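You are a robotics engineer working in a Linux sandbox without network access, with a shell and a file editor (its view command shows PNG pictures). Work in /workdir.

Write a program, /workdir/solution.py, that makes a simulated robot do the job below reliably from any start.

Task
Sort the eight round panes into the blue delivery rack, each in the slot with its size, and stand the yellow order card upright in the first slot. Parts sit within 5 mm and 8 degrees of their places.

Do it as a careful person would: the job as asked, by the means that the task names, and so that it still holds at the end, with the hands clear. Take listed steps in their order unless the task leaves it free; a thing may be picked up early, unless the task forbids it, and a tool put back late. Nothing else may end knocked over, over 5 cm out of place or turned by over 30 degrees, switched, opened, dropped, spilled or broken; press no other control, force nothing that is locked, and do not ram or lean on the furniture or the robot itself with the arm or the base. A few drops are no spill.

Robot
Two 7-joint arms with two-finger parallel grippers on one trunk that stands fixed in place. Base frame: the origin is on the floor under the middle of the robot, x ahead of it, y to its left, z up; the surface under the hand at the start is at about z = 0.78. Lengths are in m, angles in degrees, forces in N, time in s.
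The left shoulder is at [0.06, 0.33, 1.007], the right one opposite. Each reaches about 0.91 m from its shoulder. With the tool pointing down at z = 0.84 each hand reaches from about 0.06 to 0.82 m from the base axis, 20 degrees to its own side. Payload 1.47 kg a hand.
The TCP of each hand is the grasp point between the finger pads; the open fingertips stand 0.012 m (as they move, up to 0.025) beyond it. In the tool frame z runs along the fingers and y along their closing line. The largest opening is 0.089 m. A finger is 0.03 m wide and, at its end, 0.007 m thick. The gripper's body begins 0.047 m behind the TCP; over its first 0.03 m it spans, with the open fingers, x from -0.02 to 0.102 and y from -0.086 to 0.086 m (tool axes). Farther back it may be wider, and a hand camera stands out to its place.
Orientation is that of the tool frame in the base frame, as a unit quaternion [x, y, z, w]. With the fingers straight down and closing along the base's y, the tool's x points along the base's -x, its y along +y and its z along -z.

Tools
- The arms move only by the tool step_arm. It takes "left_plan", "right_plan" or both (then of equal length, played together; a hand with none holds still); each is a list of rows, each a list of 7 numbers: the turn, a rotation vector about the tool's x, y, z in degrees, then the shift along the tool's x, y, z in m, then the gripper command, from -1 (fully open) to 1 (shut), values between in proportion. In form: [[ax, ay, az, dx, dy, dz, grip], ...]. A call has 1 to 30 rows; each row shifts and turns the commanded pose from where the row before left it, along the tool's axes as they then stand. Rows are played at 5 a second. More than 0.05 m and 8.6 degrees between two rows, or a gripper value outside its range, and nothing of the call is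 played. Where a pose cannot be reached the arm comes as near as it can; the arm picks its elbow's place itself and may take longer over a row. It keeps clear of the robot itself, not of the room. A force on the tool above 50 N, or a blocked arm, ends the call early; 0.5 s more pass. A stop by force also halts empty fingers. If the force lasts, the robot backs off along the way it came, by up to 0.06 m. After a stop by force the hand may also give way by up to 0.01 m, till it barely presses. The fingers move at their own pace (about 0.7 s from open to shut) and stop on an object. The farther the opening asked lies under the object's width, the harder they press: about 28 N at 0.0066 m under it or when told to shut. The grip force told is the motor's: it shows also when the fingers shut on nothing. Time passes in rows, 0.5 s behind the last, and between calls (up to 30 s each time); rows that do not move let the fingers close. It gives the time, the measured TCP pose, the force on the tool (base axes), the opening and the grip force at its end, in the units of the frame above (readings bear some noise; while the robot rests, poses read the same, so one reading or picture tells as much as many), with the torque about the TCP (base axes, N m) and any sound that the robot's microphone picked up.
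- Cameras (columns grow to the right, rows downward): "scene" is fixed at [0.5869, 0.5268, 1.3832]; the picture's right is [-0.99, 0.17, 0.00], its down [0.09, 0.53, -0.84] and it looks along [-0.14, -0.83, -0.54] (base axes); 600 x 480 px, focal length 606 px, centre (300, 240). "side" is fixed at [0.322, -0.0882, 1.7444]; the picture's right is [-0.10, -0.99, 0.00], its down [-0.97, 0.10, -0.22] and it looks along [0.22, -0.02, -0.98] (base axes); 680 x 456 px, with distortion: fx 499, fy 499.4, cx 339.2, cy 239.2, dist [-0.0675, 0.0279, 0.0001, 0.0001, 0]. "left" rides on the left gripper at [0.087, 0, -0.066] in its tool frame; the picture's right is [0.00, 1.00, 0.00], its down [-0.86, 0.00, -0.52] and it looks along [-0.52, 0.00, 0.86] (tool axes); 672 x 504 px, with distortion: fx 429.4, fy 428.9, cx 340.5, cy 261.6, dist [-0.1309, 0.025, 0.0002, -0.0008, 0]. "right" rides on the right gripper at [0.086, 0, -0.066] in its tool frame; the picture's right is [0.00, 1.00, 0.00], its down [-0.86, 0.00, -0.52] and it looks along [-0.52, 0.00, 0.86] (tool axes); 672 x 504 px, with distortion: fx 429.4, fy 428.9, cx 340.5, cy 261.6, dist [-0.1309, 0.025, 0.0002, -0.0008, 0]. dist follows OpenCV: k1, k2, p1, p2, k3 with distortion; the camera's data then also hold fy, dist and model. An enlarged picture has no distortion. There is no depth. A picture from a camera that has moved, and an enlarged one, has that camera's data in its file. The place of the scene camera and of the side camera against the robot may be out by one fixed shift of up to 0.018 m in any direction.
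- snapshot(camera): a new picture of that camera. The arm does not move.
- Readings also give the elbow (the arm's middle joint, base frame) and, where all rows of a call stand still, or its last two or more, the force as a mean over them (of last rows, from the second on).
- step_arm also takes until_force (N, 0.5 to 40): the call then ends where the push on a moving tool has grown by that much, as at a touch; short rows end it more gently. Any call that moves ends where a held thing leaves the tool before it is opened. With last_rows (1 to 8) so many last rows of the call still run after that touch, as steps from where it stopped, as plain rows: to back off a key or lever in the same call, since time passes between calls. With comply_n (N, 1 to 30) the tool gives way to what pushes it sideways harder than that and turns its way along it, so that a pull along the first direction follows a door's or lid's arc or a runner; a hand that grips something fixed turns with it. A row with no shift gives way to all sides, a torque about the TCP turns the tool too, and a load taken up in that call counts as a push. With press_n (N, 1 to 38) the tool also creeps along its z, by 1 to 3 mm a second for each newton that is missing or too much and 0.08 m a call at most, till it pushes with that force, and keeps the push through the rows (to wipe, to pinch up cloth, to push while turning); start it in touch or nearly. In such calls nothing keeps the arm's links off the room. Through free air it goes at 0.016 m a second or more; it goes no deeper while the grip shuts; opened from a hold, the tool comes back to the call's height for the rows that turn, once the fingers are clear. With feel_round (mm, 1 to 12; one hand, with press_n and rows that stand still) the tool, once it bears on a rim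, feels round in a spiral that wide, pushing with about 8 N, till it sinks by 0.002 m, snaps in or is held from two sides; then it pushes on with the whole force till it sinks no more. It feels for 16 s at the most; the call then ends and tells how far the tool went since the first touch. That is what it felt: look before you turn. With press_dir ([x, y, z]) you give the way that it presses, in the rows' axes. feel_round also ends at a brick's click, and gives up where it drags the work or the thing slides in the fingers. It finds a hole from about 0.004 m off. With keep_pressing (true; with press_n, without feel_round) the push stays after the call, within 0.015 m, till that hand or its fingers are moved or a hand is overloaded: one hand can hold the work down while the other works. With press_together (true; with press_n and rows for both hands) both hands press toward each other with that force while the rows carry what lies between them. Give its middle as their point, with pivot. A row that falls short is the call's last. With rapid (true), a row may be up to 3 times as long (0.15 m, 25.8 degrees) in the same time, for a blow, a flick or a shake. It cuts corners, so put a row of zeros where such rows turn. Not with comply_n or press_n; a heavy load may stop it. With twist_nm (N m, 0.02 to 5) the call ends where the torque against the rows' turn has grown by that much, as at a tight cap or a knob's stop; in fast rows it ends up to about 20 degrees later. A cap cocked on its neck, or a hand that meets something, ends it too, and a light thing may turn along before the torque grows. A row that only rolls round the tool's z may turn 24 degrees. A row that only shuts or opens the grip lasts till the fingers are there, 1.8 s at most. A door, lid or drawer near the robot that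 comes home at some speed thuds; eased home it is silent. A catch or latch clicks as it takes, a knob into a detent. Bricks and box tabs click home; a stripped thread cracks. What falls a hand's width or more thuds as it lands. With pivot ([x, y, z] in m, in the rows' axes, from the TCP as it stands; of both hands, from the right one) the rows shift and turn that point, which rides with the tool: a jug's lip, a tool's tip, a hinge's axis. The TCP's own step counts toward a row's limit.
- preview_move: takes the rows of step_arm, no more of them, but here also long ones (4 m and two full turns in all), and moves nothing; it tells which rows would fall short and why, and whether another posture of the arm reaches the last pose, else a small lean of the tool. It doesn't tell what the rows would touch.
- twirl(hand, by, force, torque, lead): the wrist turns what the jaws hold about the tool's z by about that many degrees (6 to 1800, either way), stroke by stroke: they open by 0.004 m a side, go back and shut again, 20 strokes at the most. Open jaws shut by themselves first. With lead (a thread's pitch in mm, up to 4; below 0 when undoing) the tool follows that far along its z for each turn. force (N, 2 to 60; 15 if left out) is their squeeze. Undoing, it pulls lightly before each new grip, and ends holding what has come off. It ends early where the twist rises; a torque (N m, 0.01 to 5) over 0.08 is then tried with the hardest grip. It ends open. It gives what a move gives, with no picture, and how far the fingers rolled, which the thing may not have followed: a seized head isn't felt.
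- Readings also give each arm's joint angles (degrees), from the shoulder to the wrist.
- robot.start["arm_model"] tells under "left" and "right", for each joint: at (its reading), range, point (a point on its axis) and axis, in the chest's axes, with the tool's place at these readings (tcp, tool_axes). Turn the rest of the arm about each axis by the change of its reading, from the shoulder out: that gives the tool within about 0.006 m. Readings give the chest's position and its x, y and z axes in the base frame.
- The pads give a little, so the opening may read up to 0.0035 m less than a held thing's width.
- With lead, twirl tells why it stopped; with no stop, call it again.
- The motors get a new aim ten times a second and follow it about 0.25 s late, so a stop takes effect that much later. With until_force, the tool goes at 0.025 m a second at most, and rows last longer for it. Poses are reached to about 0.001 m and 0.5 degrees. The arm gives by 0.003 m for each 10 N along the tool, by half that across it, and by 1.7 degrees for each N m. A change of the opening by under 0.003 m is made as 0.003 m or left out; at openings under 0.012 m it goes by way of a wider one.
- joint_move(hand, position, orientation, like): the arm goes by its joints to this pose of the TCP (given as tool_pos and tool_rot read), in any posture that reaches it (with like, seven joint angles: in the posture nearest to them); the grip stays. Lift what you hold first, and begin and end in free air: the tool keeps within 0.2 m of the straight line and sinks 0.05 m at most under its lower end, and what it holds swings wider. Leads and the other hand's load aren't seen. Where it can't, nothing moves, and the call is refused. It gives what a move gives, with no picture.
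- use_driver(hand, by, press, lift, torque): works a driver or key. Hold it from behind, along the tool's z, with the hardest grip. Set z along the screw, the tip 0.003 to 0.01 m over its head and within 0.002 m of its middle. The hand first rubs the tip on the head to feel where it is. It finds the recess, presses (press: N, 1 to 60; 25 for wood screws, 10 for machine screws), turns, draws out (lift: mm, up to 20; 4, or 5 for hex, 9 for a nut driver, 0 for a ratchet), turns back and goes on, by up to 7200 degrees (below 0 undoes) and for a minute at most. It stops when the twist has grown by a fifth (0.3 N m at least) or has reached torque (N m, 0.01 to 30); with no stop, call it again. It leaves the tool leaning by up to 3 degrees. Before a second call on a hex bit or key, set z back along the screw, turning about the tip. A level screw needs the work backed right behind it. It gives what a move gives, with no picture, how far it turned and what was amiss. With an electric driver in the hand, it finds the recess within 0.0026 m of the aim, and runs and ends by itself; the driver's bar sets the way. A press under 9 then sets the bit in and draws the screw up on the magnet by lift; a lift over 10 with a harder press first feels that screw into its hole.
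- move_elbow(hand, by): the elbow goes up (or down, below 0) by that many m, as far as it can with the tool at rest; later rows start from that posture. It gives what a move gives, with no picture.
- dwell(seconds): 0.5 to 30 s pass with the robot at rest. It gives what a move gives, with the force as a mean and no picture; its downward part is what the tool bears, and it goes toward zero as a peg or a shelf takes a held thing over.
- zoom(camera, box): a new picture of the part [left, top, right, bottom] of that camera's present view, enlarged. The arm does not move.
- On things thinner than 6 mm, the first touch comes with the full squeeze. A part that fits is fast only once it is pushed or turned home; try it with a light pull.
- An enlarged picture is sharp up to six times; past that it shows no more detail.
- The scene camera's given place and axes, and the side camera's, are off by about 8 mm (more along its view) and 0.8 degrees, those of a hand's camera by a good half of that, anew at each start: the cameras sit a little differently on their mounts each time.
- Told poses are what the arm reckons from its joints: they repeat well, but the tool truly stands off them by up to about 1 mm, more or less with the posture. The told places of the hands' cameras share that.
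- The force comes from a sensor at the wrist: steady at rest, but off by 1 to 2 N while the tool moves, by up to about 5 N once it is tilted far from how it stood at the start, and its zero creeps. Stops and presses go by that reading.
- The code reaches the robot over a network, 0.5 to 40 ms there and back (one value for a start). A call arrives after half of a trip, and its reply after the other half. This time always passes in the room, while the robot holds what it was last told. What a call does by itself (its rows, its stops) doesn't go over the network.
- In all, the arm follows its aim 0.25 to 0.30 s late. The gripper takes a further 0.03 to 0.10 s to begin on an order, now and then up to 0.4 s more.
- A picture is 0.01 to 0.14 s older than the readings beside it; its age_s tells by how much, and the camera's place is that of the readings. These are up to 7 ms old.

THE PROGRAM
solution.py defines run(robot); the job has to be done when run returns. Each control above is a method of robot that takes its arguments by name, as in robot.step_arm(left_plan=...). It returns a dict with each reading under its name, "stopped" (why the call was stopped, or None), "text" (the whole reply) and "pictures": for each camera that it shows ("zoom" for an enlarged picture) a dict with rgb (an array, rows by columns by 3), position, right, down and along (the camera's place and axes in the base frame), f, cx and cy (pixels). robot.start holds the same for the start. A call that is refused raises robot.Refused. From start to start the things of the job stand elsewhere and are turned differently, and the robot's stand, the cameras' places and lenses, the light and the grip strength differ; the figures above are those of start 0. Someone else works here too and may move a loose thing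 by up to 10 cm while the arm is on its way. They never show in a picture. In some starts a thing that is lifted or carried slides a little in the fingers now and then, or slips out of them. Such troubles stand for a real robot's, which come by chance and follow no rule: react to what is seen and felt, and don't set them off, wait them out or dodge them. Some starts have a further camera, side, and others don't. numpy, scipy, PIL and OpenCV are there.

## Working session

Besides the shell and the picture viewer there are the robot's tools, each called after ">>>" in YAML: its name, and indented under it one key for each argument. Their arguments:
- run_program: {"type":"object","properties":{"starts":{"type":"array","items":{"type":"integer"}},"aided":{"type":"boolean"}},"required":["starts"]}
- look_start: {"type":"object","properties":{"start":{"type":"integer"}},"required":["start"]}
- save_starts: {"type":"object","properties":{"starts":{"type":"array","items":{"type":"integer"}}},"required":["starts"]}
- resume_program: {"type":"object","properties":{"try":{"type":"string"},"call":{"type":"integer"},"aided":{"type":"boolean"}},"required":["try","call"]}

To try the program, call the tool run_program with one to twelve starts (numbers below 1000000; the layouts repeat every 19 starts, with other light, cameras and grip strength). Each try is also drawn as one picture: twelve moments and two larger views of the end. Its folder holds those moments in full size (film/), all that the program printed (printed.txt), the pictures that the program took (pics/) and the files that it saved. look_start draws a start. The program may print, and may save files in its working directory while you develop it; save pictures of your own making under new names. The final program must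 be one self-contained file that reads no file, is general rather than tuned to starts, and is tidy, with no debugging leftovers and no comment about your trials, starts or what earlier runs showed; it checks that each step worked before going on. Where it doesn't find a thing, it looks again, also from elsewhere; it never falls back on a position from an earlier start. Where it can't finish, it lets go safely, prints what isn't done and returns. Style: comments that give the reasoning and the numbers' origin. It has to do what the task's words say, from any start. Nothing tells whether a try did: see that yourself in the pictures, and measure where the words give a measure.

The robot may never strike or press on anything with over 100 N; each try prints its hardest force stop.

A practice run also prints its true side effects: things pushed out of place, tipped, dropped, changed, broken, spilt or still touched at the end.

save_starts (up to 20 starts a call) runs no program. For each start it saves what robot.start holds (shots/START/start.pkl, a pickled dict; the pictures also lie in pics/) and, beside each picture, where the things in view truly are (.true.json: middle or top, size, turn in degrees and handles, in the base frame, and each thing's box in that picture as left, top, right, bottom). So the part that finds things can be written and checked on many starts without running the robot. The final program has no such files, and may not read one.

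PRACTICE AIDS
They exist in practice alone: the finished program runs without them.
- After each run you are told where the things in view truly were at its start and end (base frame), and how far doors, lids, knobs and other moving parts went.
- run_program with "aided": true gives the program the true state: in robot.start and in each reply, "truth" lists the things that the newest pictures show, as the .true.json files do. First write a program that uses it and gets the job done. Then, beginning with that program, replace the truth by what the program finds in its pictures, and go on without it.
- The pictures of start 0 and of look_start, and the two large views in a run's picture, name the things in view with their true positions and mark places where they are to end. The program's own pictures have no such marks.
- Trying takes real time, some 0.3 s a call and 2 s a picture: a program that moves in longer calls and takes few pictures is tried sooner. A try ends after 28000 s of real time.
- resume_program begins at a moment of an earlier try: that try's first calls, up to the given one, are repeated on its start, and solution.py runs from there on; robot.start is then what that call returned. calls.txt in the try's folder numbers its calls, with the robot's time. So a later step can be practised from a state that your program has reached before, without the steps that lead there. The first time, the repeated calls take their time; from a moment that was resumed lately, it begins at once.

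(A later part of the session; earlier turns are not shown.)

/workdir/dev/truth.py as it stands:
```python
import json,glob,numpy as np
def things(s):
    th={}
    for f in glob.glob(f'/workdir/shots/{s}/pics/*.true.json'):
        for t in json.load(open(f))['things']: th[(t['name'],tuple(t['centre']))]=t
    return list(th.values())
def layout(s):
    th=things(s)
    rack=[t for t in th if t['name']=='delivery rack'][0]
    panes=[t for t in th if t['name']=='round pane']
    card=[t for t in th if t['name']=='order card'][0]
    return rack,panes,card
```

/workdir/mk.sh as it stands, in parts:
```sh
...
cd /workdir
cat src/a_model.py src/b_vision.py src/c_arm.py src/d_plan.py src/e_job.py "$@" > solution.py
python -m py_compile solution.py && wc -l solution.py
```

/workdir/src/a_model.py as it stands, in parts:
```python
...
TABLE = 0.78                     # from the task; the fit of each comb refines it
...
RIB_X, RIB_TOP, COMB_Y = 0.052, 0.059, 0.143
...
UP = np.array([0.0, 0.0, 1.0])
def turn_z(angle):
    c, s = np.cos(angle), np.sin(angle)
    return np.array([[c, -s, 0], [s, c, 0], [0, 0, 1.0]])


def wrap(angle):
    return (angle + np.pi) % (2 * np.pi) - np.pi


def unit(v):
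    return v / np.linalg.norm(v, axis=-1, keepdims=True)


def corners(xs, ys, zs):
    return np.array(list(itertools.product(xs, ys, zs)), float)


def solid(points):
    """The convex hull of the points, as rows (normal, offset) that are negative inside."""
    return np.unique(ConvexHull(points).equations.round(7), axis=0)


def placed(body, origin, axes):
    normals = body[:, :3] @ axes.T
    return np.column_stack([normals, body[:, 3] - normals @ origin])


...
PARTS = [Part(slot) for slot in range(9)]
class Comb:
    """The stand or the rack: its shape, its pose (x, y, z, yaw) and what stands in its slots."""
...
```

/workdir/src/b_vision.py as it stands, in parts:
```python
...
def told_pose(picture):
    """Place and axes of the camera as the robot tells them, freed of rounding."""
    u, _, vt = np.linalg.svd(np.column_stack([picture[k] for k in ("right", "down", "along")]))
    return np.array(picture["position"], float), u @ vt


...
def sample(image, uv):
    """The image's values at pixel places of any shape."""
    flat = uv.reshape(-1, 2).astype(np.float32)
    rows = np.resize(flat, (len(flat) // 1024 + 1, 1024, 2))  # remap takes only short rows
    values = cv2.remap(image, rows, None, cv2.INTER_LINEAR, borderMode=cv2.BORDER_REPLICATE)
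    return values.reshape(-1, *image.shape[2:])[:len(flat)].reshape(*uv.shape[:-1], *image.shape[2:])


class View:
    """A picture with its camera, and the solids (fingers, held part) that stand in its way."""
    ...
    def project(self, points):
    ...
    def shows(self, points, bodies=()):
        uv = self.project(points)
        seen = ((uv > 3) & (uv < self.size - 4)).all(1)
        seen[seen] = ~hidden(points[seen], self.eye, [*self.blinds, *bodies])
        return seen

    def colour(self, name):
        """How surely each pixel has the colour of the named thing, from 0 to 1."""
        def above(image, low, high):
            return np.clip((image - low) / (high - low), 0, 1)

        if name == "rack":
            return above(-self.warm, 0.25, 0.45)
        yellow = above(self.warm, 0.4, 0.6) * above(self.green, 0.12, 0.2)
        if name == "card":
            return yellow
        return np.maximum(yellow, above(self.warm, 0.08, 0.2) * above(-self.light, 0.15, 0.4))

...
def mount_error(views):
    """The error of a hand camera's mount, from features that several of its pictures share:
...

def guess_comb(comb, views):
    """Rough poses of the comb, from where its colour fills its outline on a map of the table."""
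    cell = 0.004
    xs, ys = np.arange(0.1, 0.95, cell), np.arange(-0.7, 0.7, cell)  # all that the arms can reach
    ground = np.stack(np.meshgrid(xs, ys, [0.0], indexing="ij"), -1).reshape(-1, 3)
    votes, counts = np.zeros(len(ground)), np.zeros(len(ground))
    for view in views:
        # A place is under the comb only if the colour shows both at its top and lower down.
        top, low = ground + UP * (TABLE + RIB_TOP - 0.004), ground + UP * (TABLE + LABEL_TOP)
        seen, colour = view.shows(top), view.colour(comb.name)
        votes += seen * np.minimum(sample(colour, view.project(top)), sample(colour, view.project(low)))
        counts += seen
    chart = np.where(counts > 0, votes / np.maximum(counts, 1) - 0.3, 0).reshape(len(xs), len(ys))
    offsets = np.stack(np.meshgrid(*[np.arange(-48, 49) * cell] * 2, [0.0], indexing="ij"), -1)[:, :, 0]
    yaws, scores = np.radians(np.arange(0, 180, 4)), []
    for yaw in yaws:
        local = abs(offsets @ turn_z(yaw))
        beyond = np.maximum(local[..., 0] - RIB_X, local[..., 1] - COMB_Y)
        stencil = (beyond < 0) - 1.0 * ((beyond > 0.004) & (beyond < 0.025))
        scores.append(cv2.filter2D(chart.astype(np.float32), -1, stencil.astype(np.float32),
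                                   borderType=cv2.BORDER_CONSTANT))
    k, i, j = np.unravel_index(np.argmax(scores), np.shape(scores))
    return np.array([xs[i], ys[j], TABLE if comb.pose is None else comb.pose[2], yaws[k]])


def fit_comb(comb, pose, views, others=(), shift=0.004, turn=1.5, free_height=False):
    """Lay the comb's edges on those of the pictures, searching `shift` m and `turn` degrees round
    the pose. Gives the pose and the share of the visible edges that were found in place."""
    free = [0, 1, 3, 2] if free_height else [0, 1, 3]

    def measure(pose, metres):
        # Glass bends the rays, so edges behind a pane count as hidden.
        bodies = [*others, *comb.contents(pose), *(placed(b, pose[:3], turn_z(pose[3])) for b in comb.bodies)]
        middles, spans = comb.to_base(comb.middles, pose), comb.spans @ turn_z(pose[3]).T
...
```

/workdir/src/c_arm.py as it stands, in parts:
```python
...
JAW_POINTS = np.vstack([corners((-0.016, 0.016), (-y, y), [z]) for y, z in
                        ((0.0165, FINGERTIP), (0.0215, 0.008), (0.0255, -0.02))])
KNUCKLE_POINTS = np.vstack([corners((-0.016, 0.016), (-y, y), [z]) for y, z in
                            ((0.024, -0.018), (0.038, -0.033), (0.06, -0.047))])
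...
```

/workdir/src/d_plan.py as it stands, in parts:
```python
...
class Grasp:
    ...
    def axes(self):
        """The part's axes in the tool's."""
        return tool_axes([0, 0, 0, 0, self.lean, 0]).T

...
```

View /workdir/runs/008_start11/film.png

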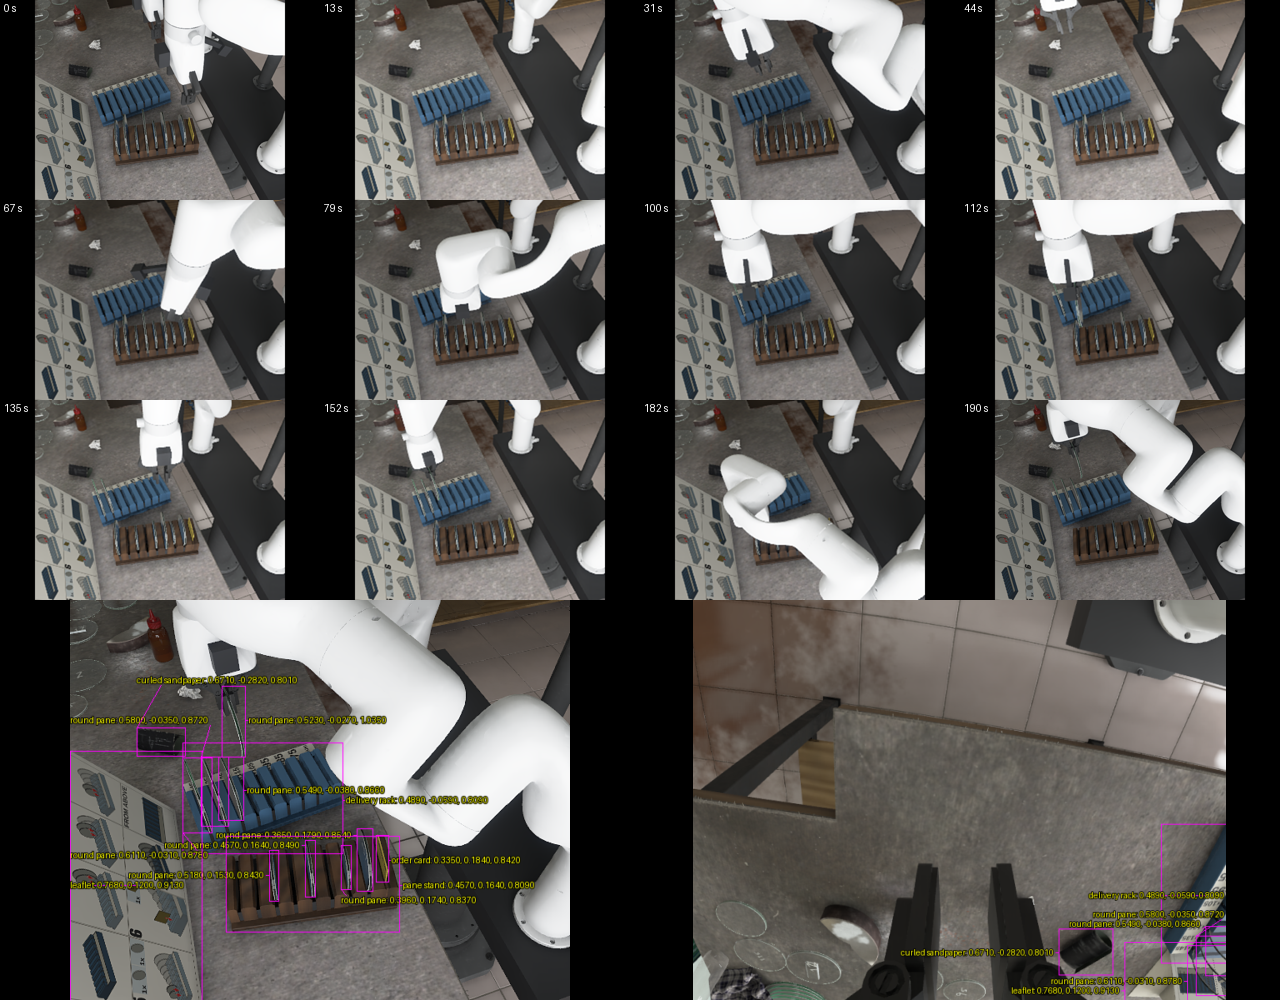

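```bash
cd /workdir; python - <<'E'
import pickle,numpy as np,glob
from scipy.spatial.transform import Rotation as R
for d in sorted(glob.glob('runs/008_start*'))[:12]:
    L=pickle.load(open(d+'/log.pkl','rb'))
    for h,sy in (('left',.33),('right',-.33)):
        out=[];last=None
        for n,name,k,r,p in L:
            if (h+'_plan' in k and len(k[h+'_plan'])>7 and 'until_force' not in k) or k.get('hand')==h:
                S=np.array([.06,sy,1.007]); A=R.from_quat(r[h+'_tool_rot']).as_matrix()
                W=np.array(r[h+'_tool_pos'])-.247*A[:,2]-S; E=np.array(r[h+'_elbow'])-S
                u=W/np.linalg.norm(W); e=E-u*(E@u); up=np.array([0,0,1])-u*u[2]; side=np.cross(up,u)
                a=np.degrees(np.arctan2(e@side,e@up)); P='P' if abs(r[h+'_tool_pos'][1])>.58 else ''
                out.append(f"{a:.0f}{P}{'J' if name=='joint_move' else ''}")
        print(d[9:],h[0],' '.join(out))
E
```

```text
start10 l 59P 2PJ 0 1 -6 24 28 -23 7P -0 2 2 1 1 6 0 1 0 45P -15 -15 6 4 5 30P
start10 r -55P -1PJ -1 -1 6 -24 -30 23 -7P -27 -31 -26 15 13 15 4P 82 52 55 53 80 79 55 57 55 54 54 84 88 84 78 53 57 54 58 76 80 54P
start11 l 62P 2PJ 1 1 -5 23 31 -23 7P 7 2 -7 -8 -7 -9 -19 -21 -19 59P 71 75 58
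start11 r -41P -2PJ -1 -1 6 -24 -28 22 -7P -35 -35 -35 -35 8P
start12 l -1PJ -41 -36 -24 55 67 66 99P -25 -20 -22 77P 39 48 52 47 78 75 79 74 76 74 80 73 75 77 79 76 76 77 82 78 76 79 83 80 107P
start12 r -28P -2PJ -1 -1 5 -24 -28 24 -58 -39 -35 -37 -73P 34 41 36 35 35 14P
start13 l 34P 2PJ 1 1 -6 24 31 -24 7P -0 3 -1 -1 -0 5 5 0 0 -1 0 1 -0 -0 4 5 1 -0 0 0 4 4 3 2 5 5 5 8 5 5 0 7 9 7 1 8 8 35P
start13 r -28P -2PJ -1 -1 6 -23 -30 23 -7P
start15 l 46P 2PJ 1 1 -6 24 30 -23 7P 3 1 2 2 2 1 4 3 4 34P 7 -43 -43 -42 60 61 -40 -46 -40 -19P
start15 r -41P -2PJ -1 -1 5 -24 -31 23 -7P -35 -24 15 13 14 -8P 56 20 16 19 48 16 11 16 -32 14 9 13 -23 12 4 10 -1P
start16 l 44P 2PJ 1 1 -6 24 29 -23 7P 1 -1 -1 -1 34P -13 -13 -18 -18 -16 59P -29 -34 -38 -34 85P
start16 r -42P -2PJ -1 -1 7 -24 -31 23 -30 -42 -42 -43 -40 22P 101 102 99 104 97 78P 121 104 108 101 101 100 102 106 99 71P 115 104 105 93 101 94 98 91 61P
start17 l 49P 1PJ 0 1 -6 24 31 -24 7P -0 1 7 6 6 26P -3 -1 -1 0 38P -6 -3 -3 -3 50P
start17 r -44P -1PJ -1 -1 5 -23 -30 23 -36 -36 -31 -35 -29 10P 43 38 39 39 20P 62 55 57 54 59 60 54 55 54 27P 70 65 67 65 73 65 68 65 30P
start4 l 37P 1PJ 1 1 -5 23 31 -23 7P
start4 r -46P -2PJ -1 -1 6 -24 -31 23 -83 -86 -81 -36 -42 -78 -82 -77 -30 -73 -76 -73 -69 -31 -30 -31 25 26 -54 -55 -52 -26 -26 -48 -49 -48 -29 -45 -47 -44 -21 -21 -46 -49 -45 -17 -27 -30 -27 16P
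start5 l 33P 2PJ 0 1 -5 24 30 -24 7P
start5 r -47P -1PJ -1 -1 6 -24 -31 24 -48 -50 -48 -35 -48 -49 -47 -27 -47 -48 -46 -35 -45 -45 -44 13 -54 -53 -52 -26 15 12 14 -28 15 11 13 40 12 8 10 43 8 5 7 -4P
start6 l 29P 2PJ 1 1 -6 24 30 -23 7P -0 2 10 11 20P 3 14 17 15 6 16 15 16 22P
start6 r -55P -2PJ -1 -1 6 -24 -31 24 -33 -41 -16 -15 -15 -49 -50 -35 -33 -35 20 8 9 8 -60P 12 -3 0 -4 -64P 15 -11 -6 -13 11 -16 -9 -16 -68P
start7 l 36P 2PJ 1 1 -5 24 31 -22 7P -0 14 12 13 28P -5 -7 -2 -4 -2 42P
start7 r -54P -2PJ -0 -1 6 -24 -30 23 -31 -32 -67 -70 -66 -93P 16 -8 -6 -9 -58P 2 7 8 8 35 34 13 13 14 40 40 18 17 19 19 21 21 22 -4 25 27 27 -58P
start9 l 46P 1PJ 1 1 -6 23 30 -23 7P 1 1 1 1 23P -5 -5 -1 -1 1 28P -1 3 4 5 -0 6 6 5 0 0 4 5 5 31P
start9 r -41P -2PJ -1 -1 5 -23 -31 23 -46 -61 -57 -58 -57 -60P 18 17 21 18 21 -57P 17 14 13 14 -61P 16 -8 -3 -10 -67P
```

```bash
cd /workdir; cat > dev/replay.py <<'E'
import sys,pickle,time,glob,json,os; sys.path.insert(0,'/workdir/dev')
from truth import *
exec(''.join(open(f'/workdir/src/{n}.py').read() for n in ('a_model','b_vision','c_arm','d_plan')))
np.set_printoptions(precision=2,suppress=True,linewidth=220)
ORDER=(0,4,1,6,3,8,2,7,5)
def true_combs(s):
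    rack,panes,card=layout(s%19)
    r=Comb('rack'); a=np.radians(rack['yaw']); r.pose=np.array([rack['centre'][0]-.014*np.cos(a),rack['centre'][1]-.014*np.sin(a),.78,a])
    st=Comb('stand'); c=[p for p in panes if p['size'][0]==0.095][0]; st.pose=np.array([*c['centre'][:2],.78,np.radians(c['yaw'])])
    st.holds=[PARTS[k] for k in ORDER]
    return st,r
class Shot: pass
def shots(d):
    "hand-camera snapshots of a run: n, hand, picture(), pose, axes, gap, truth"
    L=pickle.load(open(d+'/log.pkl','rb')); files=[f for f in sorted(glob.glob(d+'/pics/*.png'),key=lambda f:int(os.path.basename(f).split('_')[0])) if '/000_' not in f]
    out=[];last=None;k=0
    for n,name,args,r,p in L:
        if 'left_tool_pos' in r: last=r
        for cam,meta in p.items():
            f=files[k];k+=1; assert f.endswith(cam+'.png'),(f,cam)
            if cam not in('left','right'): continue
            s=Shot(); s.n,s.hand,s.file,s.meta,s.truth=n,cam,f,meta,r.get('truth')
            s.gap=last[cam+'_finger_gap']
            eye,ax=told_pose(meta); M=np.array([[0,-.8552,-.5183],[1,0,0],[0,-.5183,.8552]])
            s.axes=ax@Rotation.from_matrix(M).as_matrix().T; s.pos=eye-s.axes@[0.087 if cam=='left' else .086,0,-.066]
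            s.told=np.array(last[cam+'_tool_pos']); out.append(s)
    return out
def view_of(s,error=np.zeros(6),extra=()):
    blinds=[placed(solid(points*[1.2,1.1,1]+[0,0,0.002]),s.pos,s.axes) for points in (JAW_POINTS,KNUCKLE_POINTS)]
    return View({**s.meta,'rgb':cv2.imread(s.file)[:,:,::-1]},error,blinds+list(extra))
def errors(d):
    f=d+'/err.pkl'
    if not os.path.exists(f):
        S=shots(d)[:12]; e={}; cs=true_combs(int(d.split('start')[1]))
        for h in ('left','right'):
            V=[view_of(s) for s in S if s.hand==h]; e[h]=mount_error(V); e[h+'0']=e[h].copy()
            V=[view_of(s,e[h]) for s in S if s.hand==h]
            high=np.mean([fit_comb(c,c.pose,V,free_height=True)[0][2] for c in cs])-TABLE
            e[h][:3]+=high*np.array([0,-.52,.86])
        pickle.dump(e,open(f,'wb'))
    return pickle.load(open(f,'rb'))
RUNS=[d for d in sorted(glob.glob('/workdir/runs/00[78]_start*'))]
def num(d): return int(d.split('start')[1])
E
cat > dev/t3.py <<'E'
from replay import *
ims=[]
for d in RUNS:
    S=shots(d); e=errors(d); print(d,len(S),np.mean([(s.pos-s.told) for s in S],0)*1000)
    ims.append(cv2.resize(cv2.imread(S[7].file),None,fx=.4,fy=.4,interpolation=cv2.INTER_AREA))
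cv2.imwrite('/workdir/v/a.png',np.vstack([np.hstack(ims[k:k+6]) for k in (0,6,12)]))
S=shots(RUNS[4])
ims=[cv2.resize(cv2.imread(s.file),None,fx=.6,fy=.6,interpolation=cv2.INTER_AREA) for s in S[:12]]
cv2.imwrite('/workdir/v/b.png',np.vstack([np.hstack(ims[k:k+4]) for k in (0,4,8)]))
E
cd dev; time python t3.py
```

```text
/workdir/runs/007_start1 48 [0.3  0.24 0.59]
/workdir/runs/007_start2 48 [ 0.06 -0.32  0.42]
/workdir/runs/007_start3 30 [0.14 0.19 0.18]
/workdir/runs/007_start6 28 [ 0.13 -0.29  0.69]
/workdir/runs/007_start7 40 [-0.35  0.04  0.53]
/workdir/runs/007_start8 48 [-0.09 -0.31  0.86]
/workdir/runs/008_start10 48 [-0.27 -0.15  0.56]
/workdir/runs/008_start11 28 [-0.23 -0.33  0.44]
/workdir/runs/008_start12 48 [0.46 0.11 0.39]
/workdir/runs/008_start13 48 [-0.51  0.26  0.24]
/workdir/runs/008_start15 48 [-0.34 -0.33  0.68]
/workdir/runs/008_start16 48 [-0.17  0.11  0.49]
/workdir/runs/008_start17 48 [ 0.25 -0.6   0.71]
/workdir/runs/008_start4 48 [0.   0.42 0.82]
/workdir/runs/008_start5 48 [ 0.42 -0.06  0.82]
/workdir/runs/008_start6 48 [ 0.15 -0.22  0.59]
/workdir/runs/008_start7 48 [-0.26  0.1   0.63]
/workdir/runs/008_start9 48 [0.09 0.69 0.62]
real	0m39.044s
user	1m0.715s
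sys	0m1.457s
```

View /workdir/v/a.png

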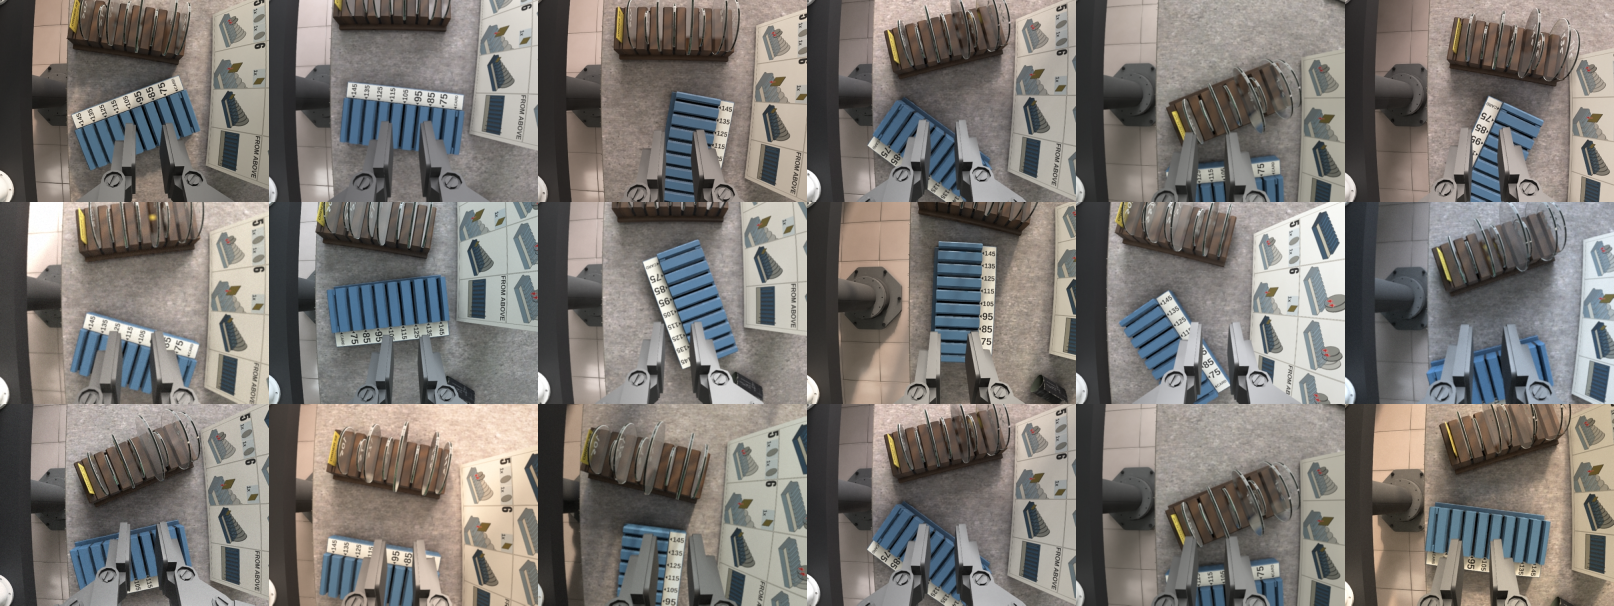

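View /workdir/v/b.png

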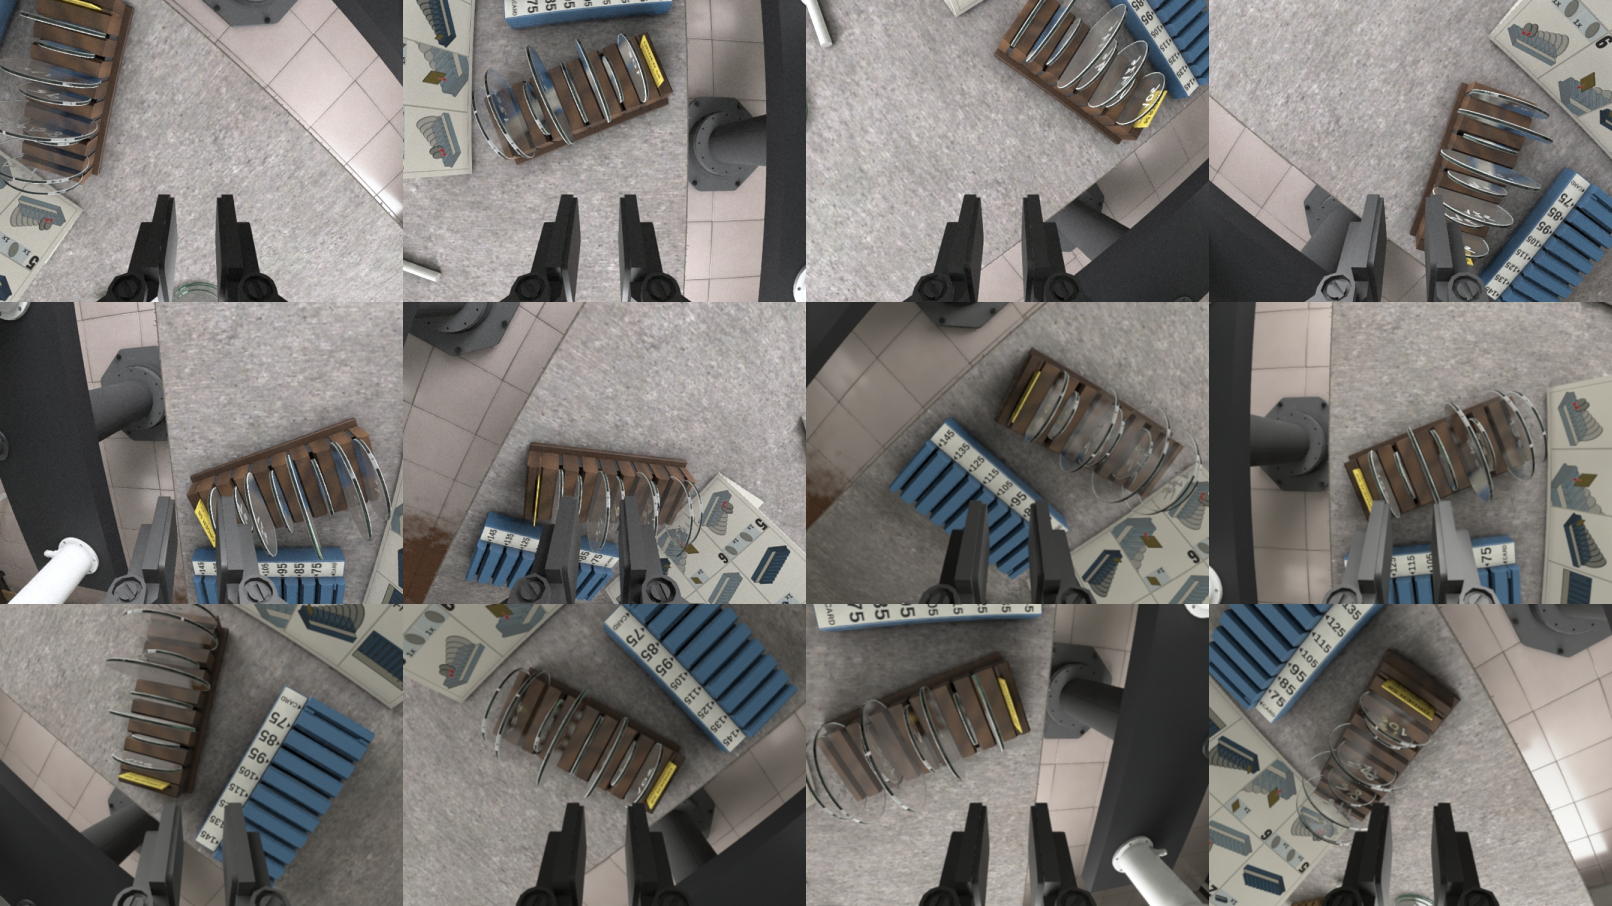

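```bash
cd /workdir/dev; cat > t4.py <<'E'
from replay import *
for d in RUNS:
    S=shots(d)[:12]; e=errors(d); V=[view_of(s,e[s.hand+'0']) for s in S]; out=[]
    for c in true_combs(num(d)):
        t=c.pose; c.pose=None; c.holds=[None]*9
        g=guess_comb(c,V); dd=turn_z(t[3]).T@(g-t)[:3]*1000
        out.append(f"{c.name} {dd[0]:6.1f} {dd[1]:6.1f} {np.degrees(wrap(2*(g[3]-t[3]))/2):6.1f}")
    print(d[-12:],*out)
E
time python t4.py
```

```text
s/007_start1 stand   21.5   -1.7   -5.0 rack   -0.9    0.1    2.0
s/007_start2 stand   32.0   -1.4   -1.0 rack   -3.1   -0.1    1.0
s/007_start3 stand   28.1   -3.5   -1.0 rack   -4.6    1.8    2.0
s/007_start6 stand   25.7   -8.5   -4.0 rack   -4.4    1.5   -2.0
s/007_start7 stand  -20.1   -7.0    8.0 rack   -3.2   -1.2    0.0
s/007_start8 stand  538.8 -179.9  -81.0 rack   -3.6   -2.3    0.0
/008_start10 stand   29.5   -5.6   -9.0 rack   -2.3    2.6   -2.0
/008_start11 stand   32.4    0.6    4.0 rack   -5.0    1.0    0.0
/008_start12 stand   37.0   -2.0   -2.0 rack   -0.6   -2.1    0.0
/008_start13 stand  742.4  -82.5  -74.0 rack   -1.1    1.5   -2.0
/008_start15 stand   28.6    1.0    0.0 rack    0.1    0.7   -1.0
/008_start16 stand  378.4 -366.1   71.0 rack   -3.5    0.2    0.0
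/008_start17 stand   26.3   -9.6   -8.0 rack   -3.0    1.6   -2.0
s/008_start4 stand   18.9   -3.8    0.0 rack    0.8    0.2   -2.0
s/008_start5 stand   -1.2    0.7    0.0 rack   -1.0   -0.8   -1.0
s/008_start6 stand   25.7   -8.5   -4.0 rack   -4.4    1.5    2.0
s/008_start7 stand  -20.1   -7.0    8.0 rack   -3.2   -1.2    0.0
s/008_start9 stand  440.5 -399.2   73.0 rack   -5.0   -1.3    1.0
real	0m13.570s
user	0m22.732s
sys	0m0.232s
```

```bash
cd /workdir/dev; cat > t5.py <<'E'
from replay import *
cell=0.002
xs,ys=np.arange(0.2,0.9,cell),np.arange(-0.45,0.45,cell)
ground=np.stack(np.meshgrid(xs,ys,[0.0],indexing="ij"),-1).reshape(-1,3)
rows=[]
for d in [RUNS[k] for k in (1,5,9,11,14)]:
    S=shots(d)[:12]; e=errors(d); V=[view_of(s,e[s.hand+'0']) for s in S]
    top=ground+UP*(TABLE+RIB_TOP); A=[];C=[]
    for v in V:
        seen=v.shows(top); uv=v.project(top)
        a=np.column_stack([sample(m,uv) for m in (v.light,v.warm,v.green,v.colour('stand'))]); a[~seen]=np.nan; A.append(a)
    import warnings; warnings.simplefilter('ignore')
    M=np.nan_to_num(np.nanmedian(A,0)).reshape(len(xs),len(ys),4)[::-1,::-1]
    g=lambda a,lo,hi:np.clip((a-lo)/(hi-lo)*255,0,255).astype(np.uint8)
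    rows.append(np.hstack([g(M[...,0],-1.5,.7),g(M[...,1],-.3,.7),g(M[...,2],-.2,.2),g(M[...,3],0,1)]))
cv2.imwrite('/workdir/v/a.png',cv2.resize(np.vstack(rows),None,fx=.8,fy=.8,interpolation=cv2.INTER_AREA))
E
time python t5.py
```

```text
real	0m4.492s
user	0m6.914s
sys	0m0.307s
```

View /workdir/v/a.png

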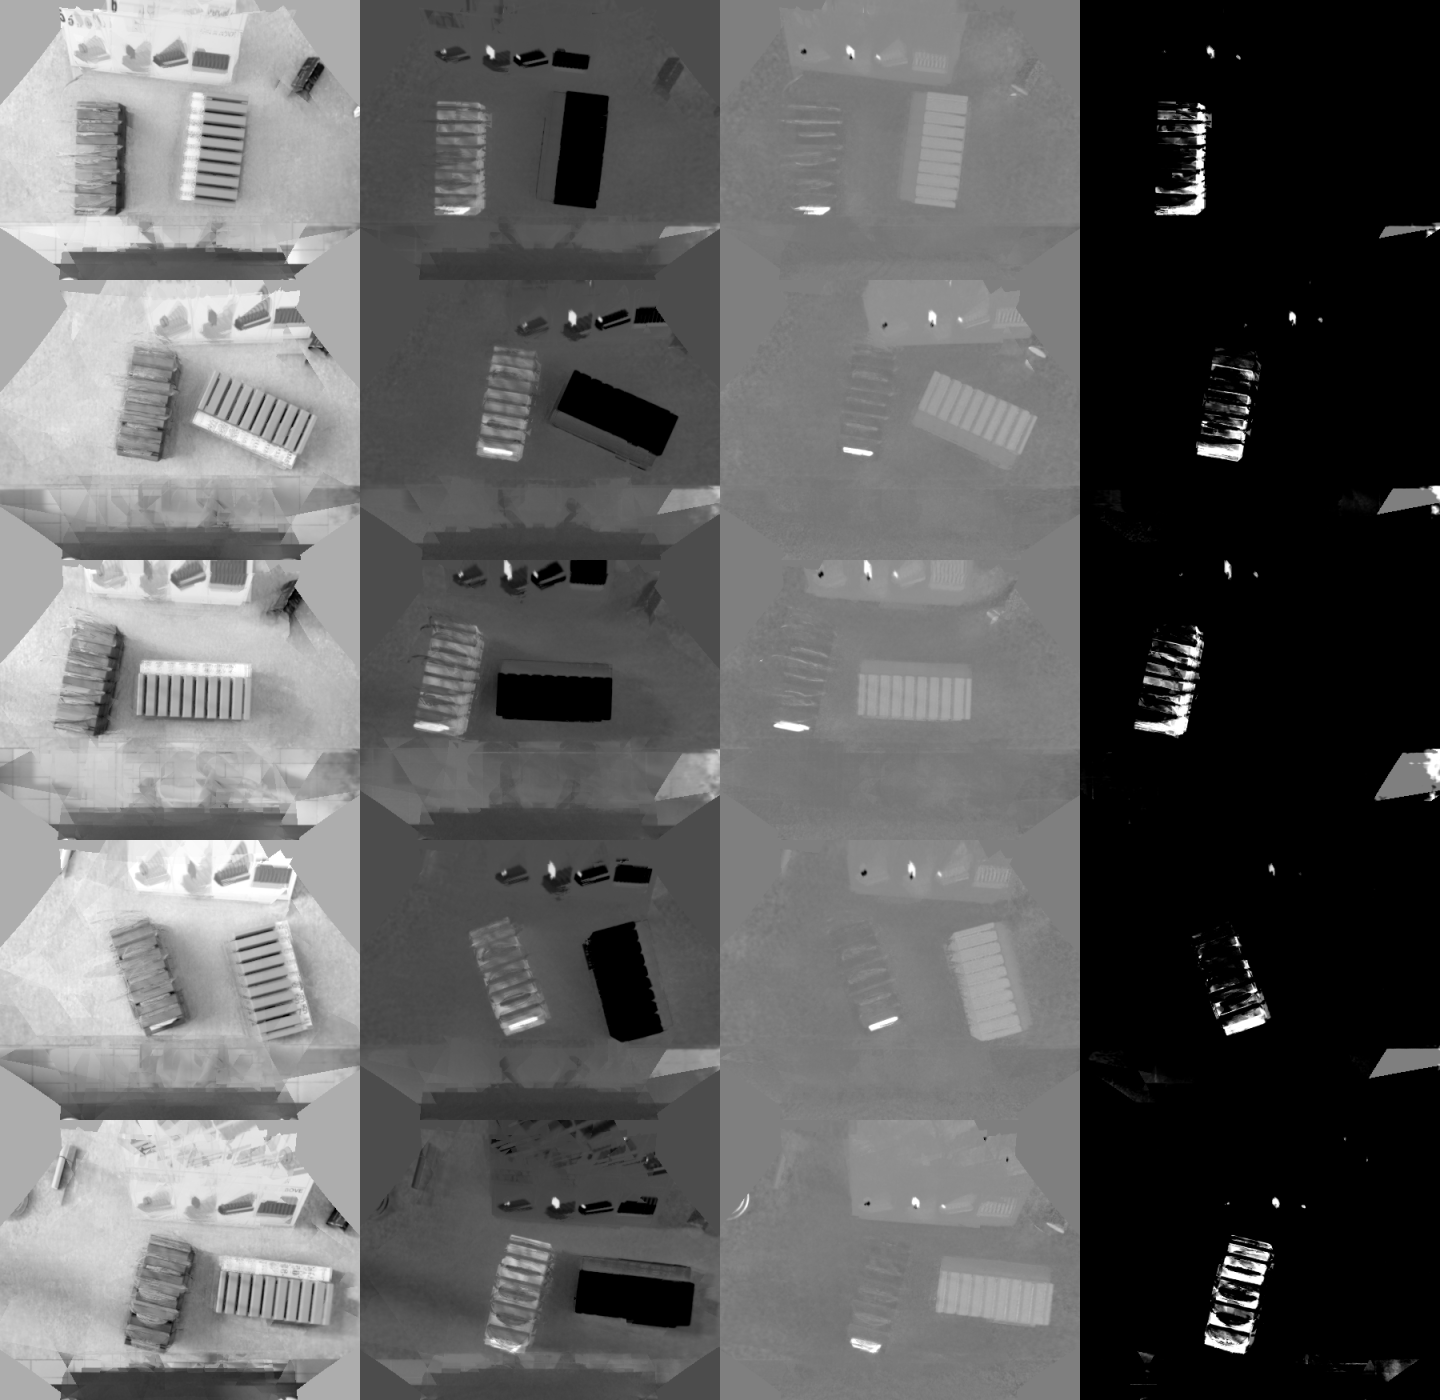

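```bash
cd /workdir; python - <<'E'
s=open('src/b_vision.py').read()
a=s.index('def guess_comb'); b=s.index('def fit_comb')
s=s[:a]+'''def guess_comb(comb, views):
    """The comb's rough pose, up to a half turn: where its colour fills its outline, and ends
    there, on a map drawn at the height of the ribs."""
    cell = 0.004
    xs, ys = np.arange(0.1, 0.95, cell), np.arange(-0.7, 0.7, cell)  # all that the arms can reach
    places = corners(xs, ys, [TABLE + RIB_TOP])
    votes, counts = np.zeros((2, len(places)))
    for view in views:
        seen = view.shows(places) & (unit(view.eye - places)[:, 2] > 0.5)  # not at a grazing angle
        votes += seen * sample(view.colour(comb.name), view.project(places))
        counts += seen
    # What few pictures show counts less: it may be the floor, far under the map.
    chart = (votes / (counts + 0.2 * len(views))).reshape(len(xs), len(ys)).astype(np.float32)
    offsets = corners(*[np.arange(-48, 49) * cell] * 2, [0]).reshape(97, 97, 3)
    yaws, scores = np.radians(np.arange(0, 180, 3)), []
    for yaw in yaws:
        local = abs(offsets @ turn_z(yaw))
        beyond = np.maximum(local[..., 0] - RIB_X, local[..., 1] - COMB_Y)
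        stencil = (beyond < 0) - 1.0 * ((beyond > 0) & (beyond < 0.03))
        scores.append(cv2.filter2D(chart, -1, stencil.astype(np.float32), borderType=cv2.BORDER_CONSTANT))
    k, i, j = np.unravel_index(np.argmax(scores), np.shape(scores))
    return np.array([xs[i], ys[j], TABLE, yaws[k]])


'''+s[b:]
s=s.replace("above(self.warm, 0.08, 0.2) * above(-self.light, 0.15, 0.4))","above(self.warm, 0.0, 0.12) * above(-self.light, 0.05, 0.35))")
open('src/b_vision.py','w').write(s)
E
cd dev; cat > t4.py <<'E'
from replay import *
for d in RUNS:
    S=shots(d)[:12]; e=errors(d); V=[view_of(s,e[s.hand+'0']) for s in S]
    for c in true_combs(num(d)):
        t=c.pose; c.pose=None; c.holds=[None]*9; out=[]
        for vs in (V,V[:6],V[6:],V[1:2]+V[4:5],V[7:8]+V[10:11]):
            g=guess_comb(c,vs); dd=turn_z(t[3]).T@(g-t)[:3]*1000
            out.append(f"| {dd[0]:6.1f} {dd[1]:6.1f} {np.degrees(wrap(2*(g[3]-t[3]))/2):6.1f}")
        print(d[-12:],c.name[:4],*out)
E
time python t4.py
```

```text
s/007_start1 stan |   21.5   -1.7   -6.0 |    1.1   -0.8    0.0 |   41.3    1.5    0.0 |    1.1   -0.8    0.0 |   33.4    0.2   -6.0
s/007_start1 rack |   -0.9    0.1    1.0 |    2.9   -1.3    1.0 |   -0.9    0.1    1.0 |    2.9   -1.3    1.0 |   -0.9    0.1    1.0
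s/007_start2 stan |   44.0   -1.2   -2.0 |   16.0    2.3    4.0 |   56.0   -1.0   -2.0 |   36.0   -1.4   -5.0 |   60.0   -1.0   -2.0
s/007_start2 rack |    0.9    0.4    1.0 |    4.8    0.9    1.0 |   -3.1   -0.1    1.0 |    4.8    0.9    1.0 |   -3.1   -0.1    1.0
s/007_start3 stan |   24.1   -3.6   -8.0 |    0.1   -4.0   -2.0 |   44.1   -3.2   -2.0 |   -0.0    0.0   -2.0 |   36.1   -3.4   -8.0
s/007_start3 rack |   -0.7    2.5    1.0 |   -3.4   18.2    1.0 |   -0.7    2.5    1.0 |   -6.0   78.7   -5.0 |   -3.2   63.0   -2.0
s/007_start6 stan |   25.7   -8.5  -11.0 |   -1.5   -1.7    1.0 |   41.2  -12.3   -2.0 |   11.2   -0.7   -2.0 |   39.3   -3.6   -2.0
s/007_start6 rack |   -2.0   -1.8    0.0 |  -10.9   -3.2    3.0 |   -2.0   -1.8    0.0 |  -26.1   -9.4   12.0 |   -7.6   -0.9    3.0
s/007_start7 stan |    1.5   -7.1   -1.0 |  -31.2   -2.5   -1.0 |   12.6  -11.6   -4.0 |  -23.8   -5.5    5.0 |   10.4   -6.3    5.0
s/007_start7 rack |    5.2    1.9    0.0 |   17.1    0.7    0.0 |    5.2    1.9    0.0 |  107.7  -16.9  -18.0 |   66.1 -145.2  -21.0
s/007_start8 stan |   25.9  -10.1  -12.0 |    0.9   -5.9    0.0 |   37.7   -8.2    0.0 |    8.2   -0.7    0.0 |   33.2   -4.9   -6.0
s/007_start8 rack |    1.7   -4.4    0.0 |    0.9  -22.2    0.0 |    0.1   -0.7    0.0 |    3.0  -56.4    0.0 |    0.1  -40.1    0.0
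/008_start10 stan |   33.0  -10.1  -13.0 |    1.3   -6.2   -1.0 |   49.4   -8.1   -4.0 |   18.1   -0.2   -1.0 |   41.4   -7.1  -13.0
/008_start10 rack |    1.5    3.7    1.0 |    9.2    5.9    1.0 |   -2.3    2.6    1.0 |   48.7   13.1   19.0 |    1.5    3.7    1.0
/008_start11 stan |   44.2    2.7    4.0 |   12.0    1.1    1.0 |   52.1    4.1    4.0 |    8.1    0.4    1.0 |   41.0   -1.9   -2.0
/008_start11 rack |   -1.0    0.6    0.0 |  -13.0    1.8    0.0 |   -1.0    0.6    0.0 |  -13.0    1.8    0.0 |   -1.0    0.6    0.0
/008_start12 stan |   53.0   -2.0   -3.0 |   21.0   -2.0    3.0 |   61.0   -6.0   -3.0 |   57.0    2.0   -3.0 |   89.0   -2.0    0.0
/008_start12 rack |   -0.6   -2.1    1.0 |   -0.6   -2.1    1.0 |    0.8    1.6    1.0 |   -2.0   -5.9    1.0 |    0.8    1.6    1.0
/008_start13 stan |   46.3   -1.4    0.0 |   22.0   -2.5    0.0 |   55.0   -3.7    0.0 |   29.0    3.1   -3.0 |   57.2    5.0    0.0
/008_start13 rack |   -1.1    1.5   -1.0 |   -1.2    5.5   -1.0 |   -1.1    1.5   -1.0 |   -5.2    5.3   -1.0 |   -1.1    1.5   -1.0
/008_start15 stan |   28.6    1.0  -10.0 |    0.5   -1.9   -1.0 |   47.1    9.7    2.0 |    0.5   -1.9   -1.0 |   28.6    1.0    2.0
/008_start15 rack |    2.3    4.0    0.0 |    6.7   10.7    3.0 |    0.1    0.7    0.0 |    7.1   62.9    0.0 |    2.6   70.6    0.0
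/008_start16 stan |   39.1  -12.4   -7.0 |  -12.7   -3.0    2.0 |   45.4  -18.8  -13.0 |    5.1   -0.7    2.0 |   36.6   -7.3   -7.0
/008_start16 rack |   -7.3    1.2    1.0 |  -49.1   -0.8    1.0 |  -11.2    2.2   -2.0 |  -63.6   23.5  -20.0 |  -40.3    1.2   -2.0
/008_start17 stan |   33.8  -12.6  -13.0 |   -4.8   -1.3    2.0 |   37.5  -14.1  -10.0 |   -2.6   -6.5    5.0 |   37.5  -14.1  -13.0
/008_start17 rack |   -3.0    1.6    0.0 |  -39.9    1.2   -3.0 |   -3.0    1.6    0.0 |  -35.2    4.3   -9.0 |  -10.9    3.2   -6.0
s/008_start4 stan |   18.9   -3.8   -8.0 |   -2.1    0.6    1.0 |   34.7   -1.0    1.0 |    1.8    1.3    1.0 |   34.7   -1.0    1.0
s/008_start4 rack |    4.8    0.7   -1.0 |   12.7    1.8   -1.0 |    4.8    0.7   -1.0 |   77.2    2.8    5.0 |   12.7    1.8    2.0
s/008_start5 stan |   -1.2    0.7   -1.0 |   -5.1   -0.2   -1.0 |   27.9   -0.3   -1.0 |   -1.2    0.7   -1.0 |   24.0   -1.2   -1.0
s/008_start5 rack |   -1.5    3.1    1.0 |   -5.4   34.9   -5.0 |   -1.5    3.1    1.0 |    0.5   19.5    1.0 |    0.7   84.0    1.0
s/008_start6 stan |   25.7   -8.5  -11.0 |   -1.5   -1.7    1.0 |   41.2  -12.3   -2.0 |   11.2   -0.7   -2.0 |   34.4   -6.5   -8.0
s/008_start6 rack |   -4.4    1.5    0.0 |  -16.4   -2.3    6.0 |   -4.4    1.5    0.0 |  -26.1   -9.4   12.0 |   -7.6   -0.9    3.0
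s/008_start7 stan |    1.5   -7.1   -1.0 |  -31.2   -2.5   -1.0 |   12.6  -11.6   -4.0 |  -23.8   -5.5    5.0 |   10.4   -6.3    5.0
s/008_start7 rack |    5.2    1.9    0.0 |   17.1    0.7    0.0 |    4.7   -2.0    0.0 |  107.7  -16.9  -18.0 |   57.3 -152.4  -21.0
s/008_start9 stan |   23.4  -12.4  -11.0 |    0.5   -5.4    1.0 |   42.5  -18.2   -2.0 |   13.1   -5.0    1.0 |   43.4   -1.8   -2.0
s/008_start9 rack |   -1.0   -0.8    1.0 |   -5.0   -1.3    1.0 |   -1.0   -0.8    1.0 |   -5.0   -1.3    1.0 |   -1.0   -0.8    1.0
real	0m46.408s
user	1m13.764s
sys	0m0.212s
```

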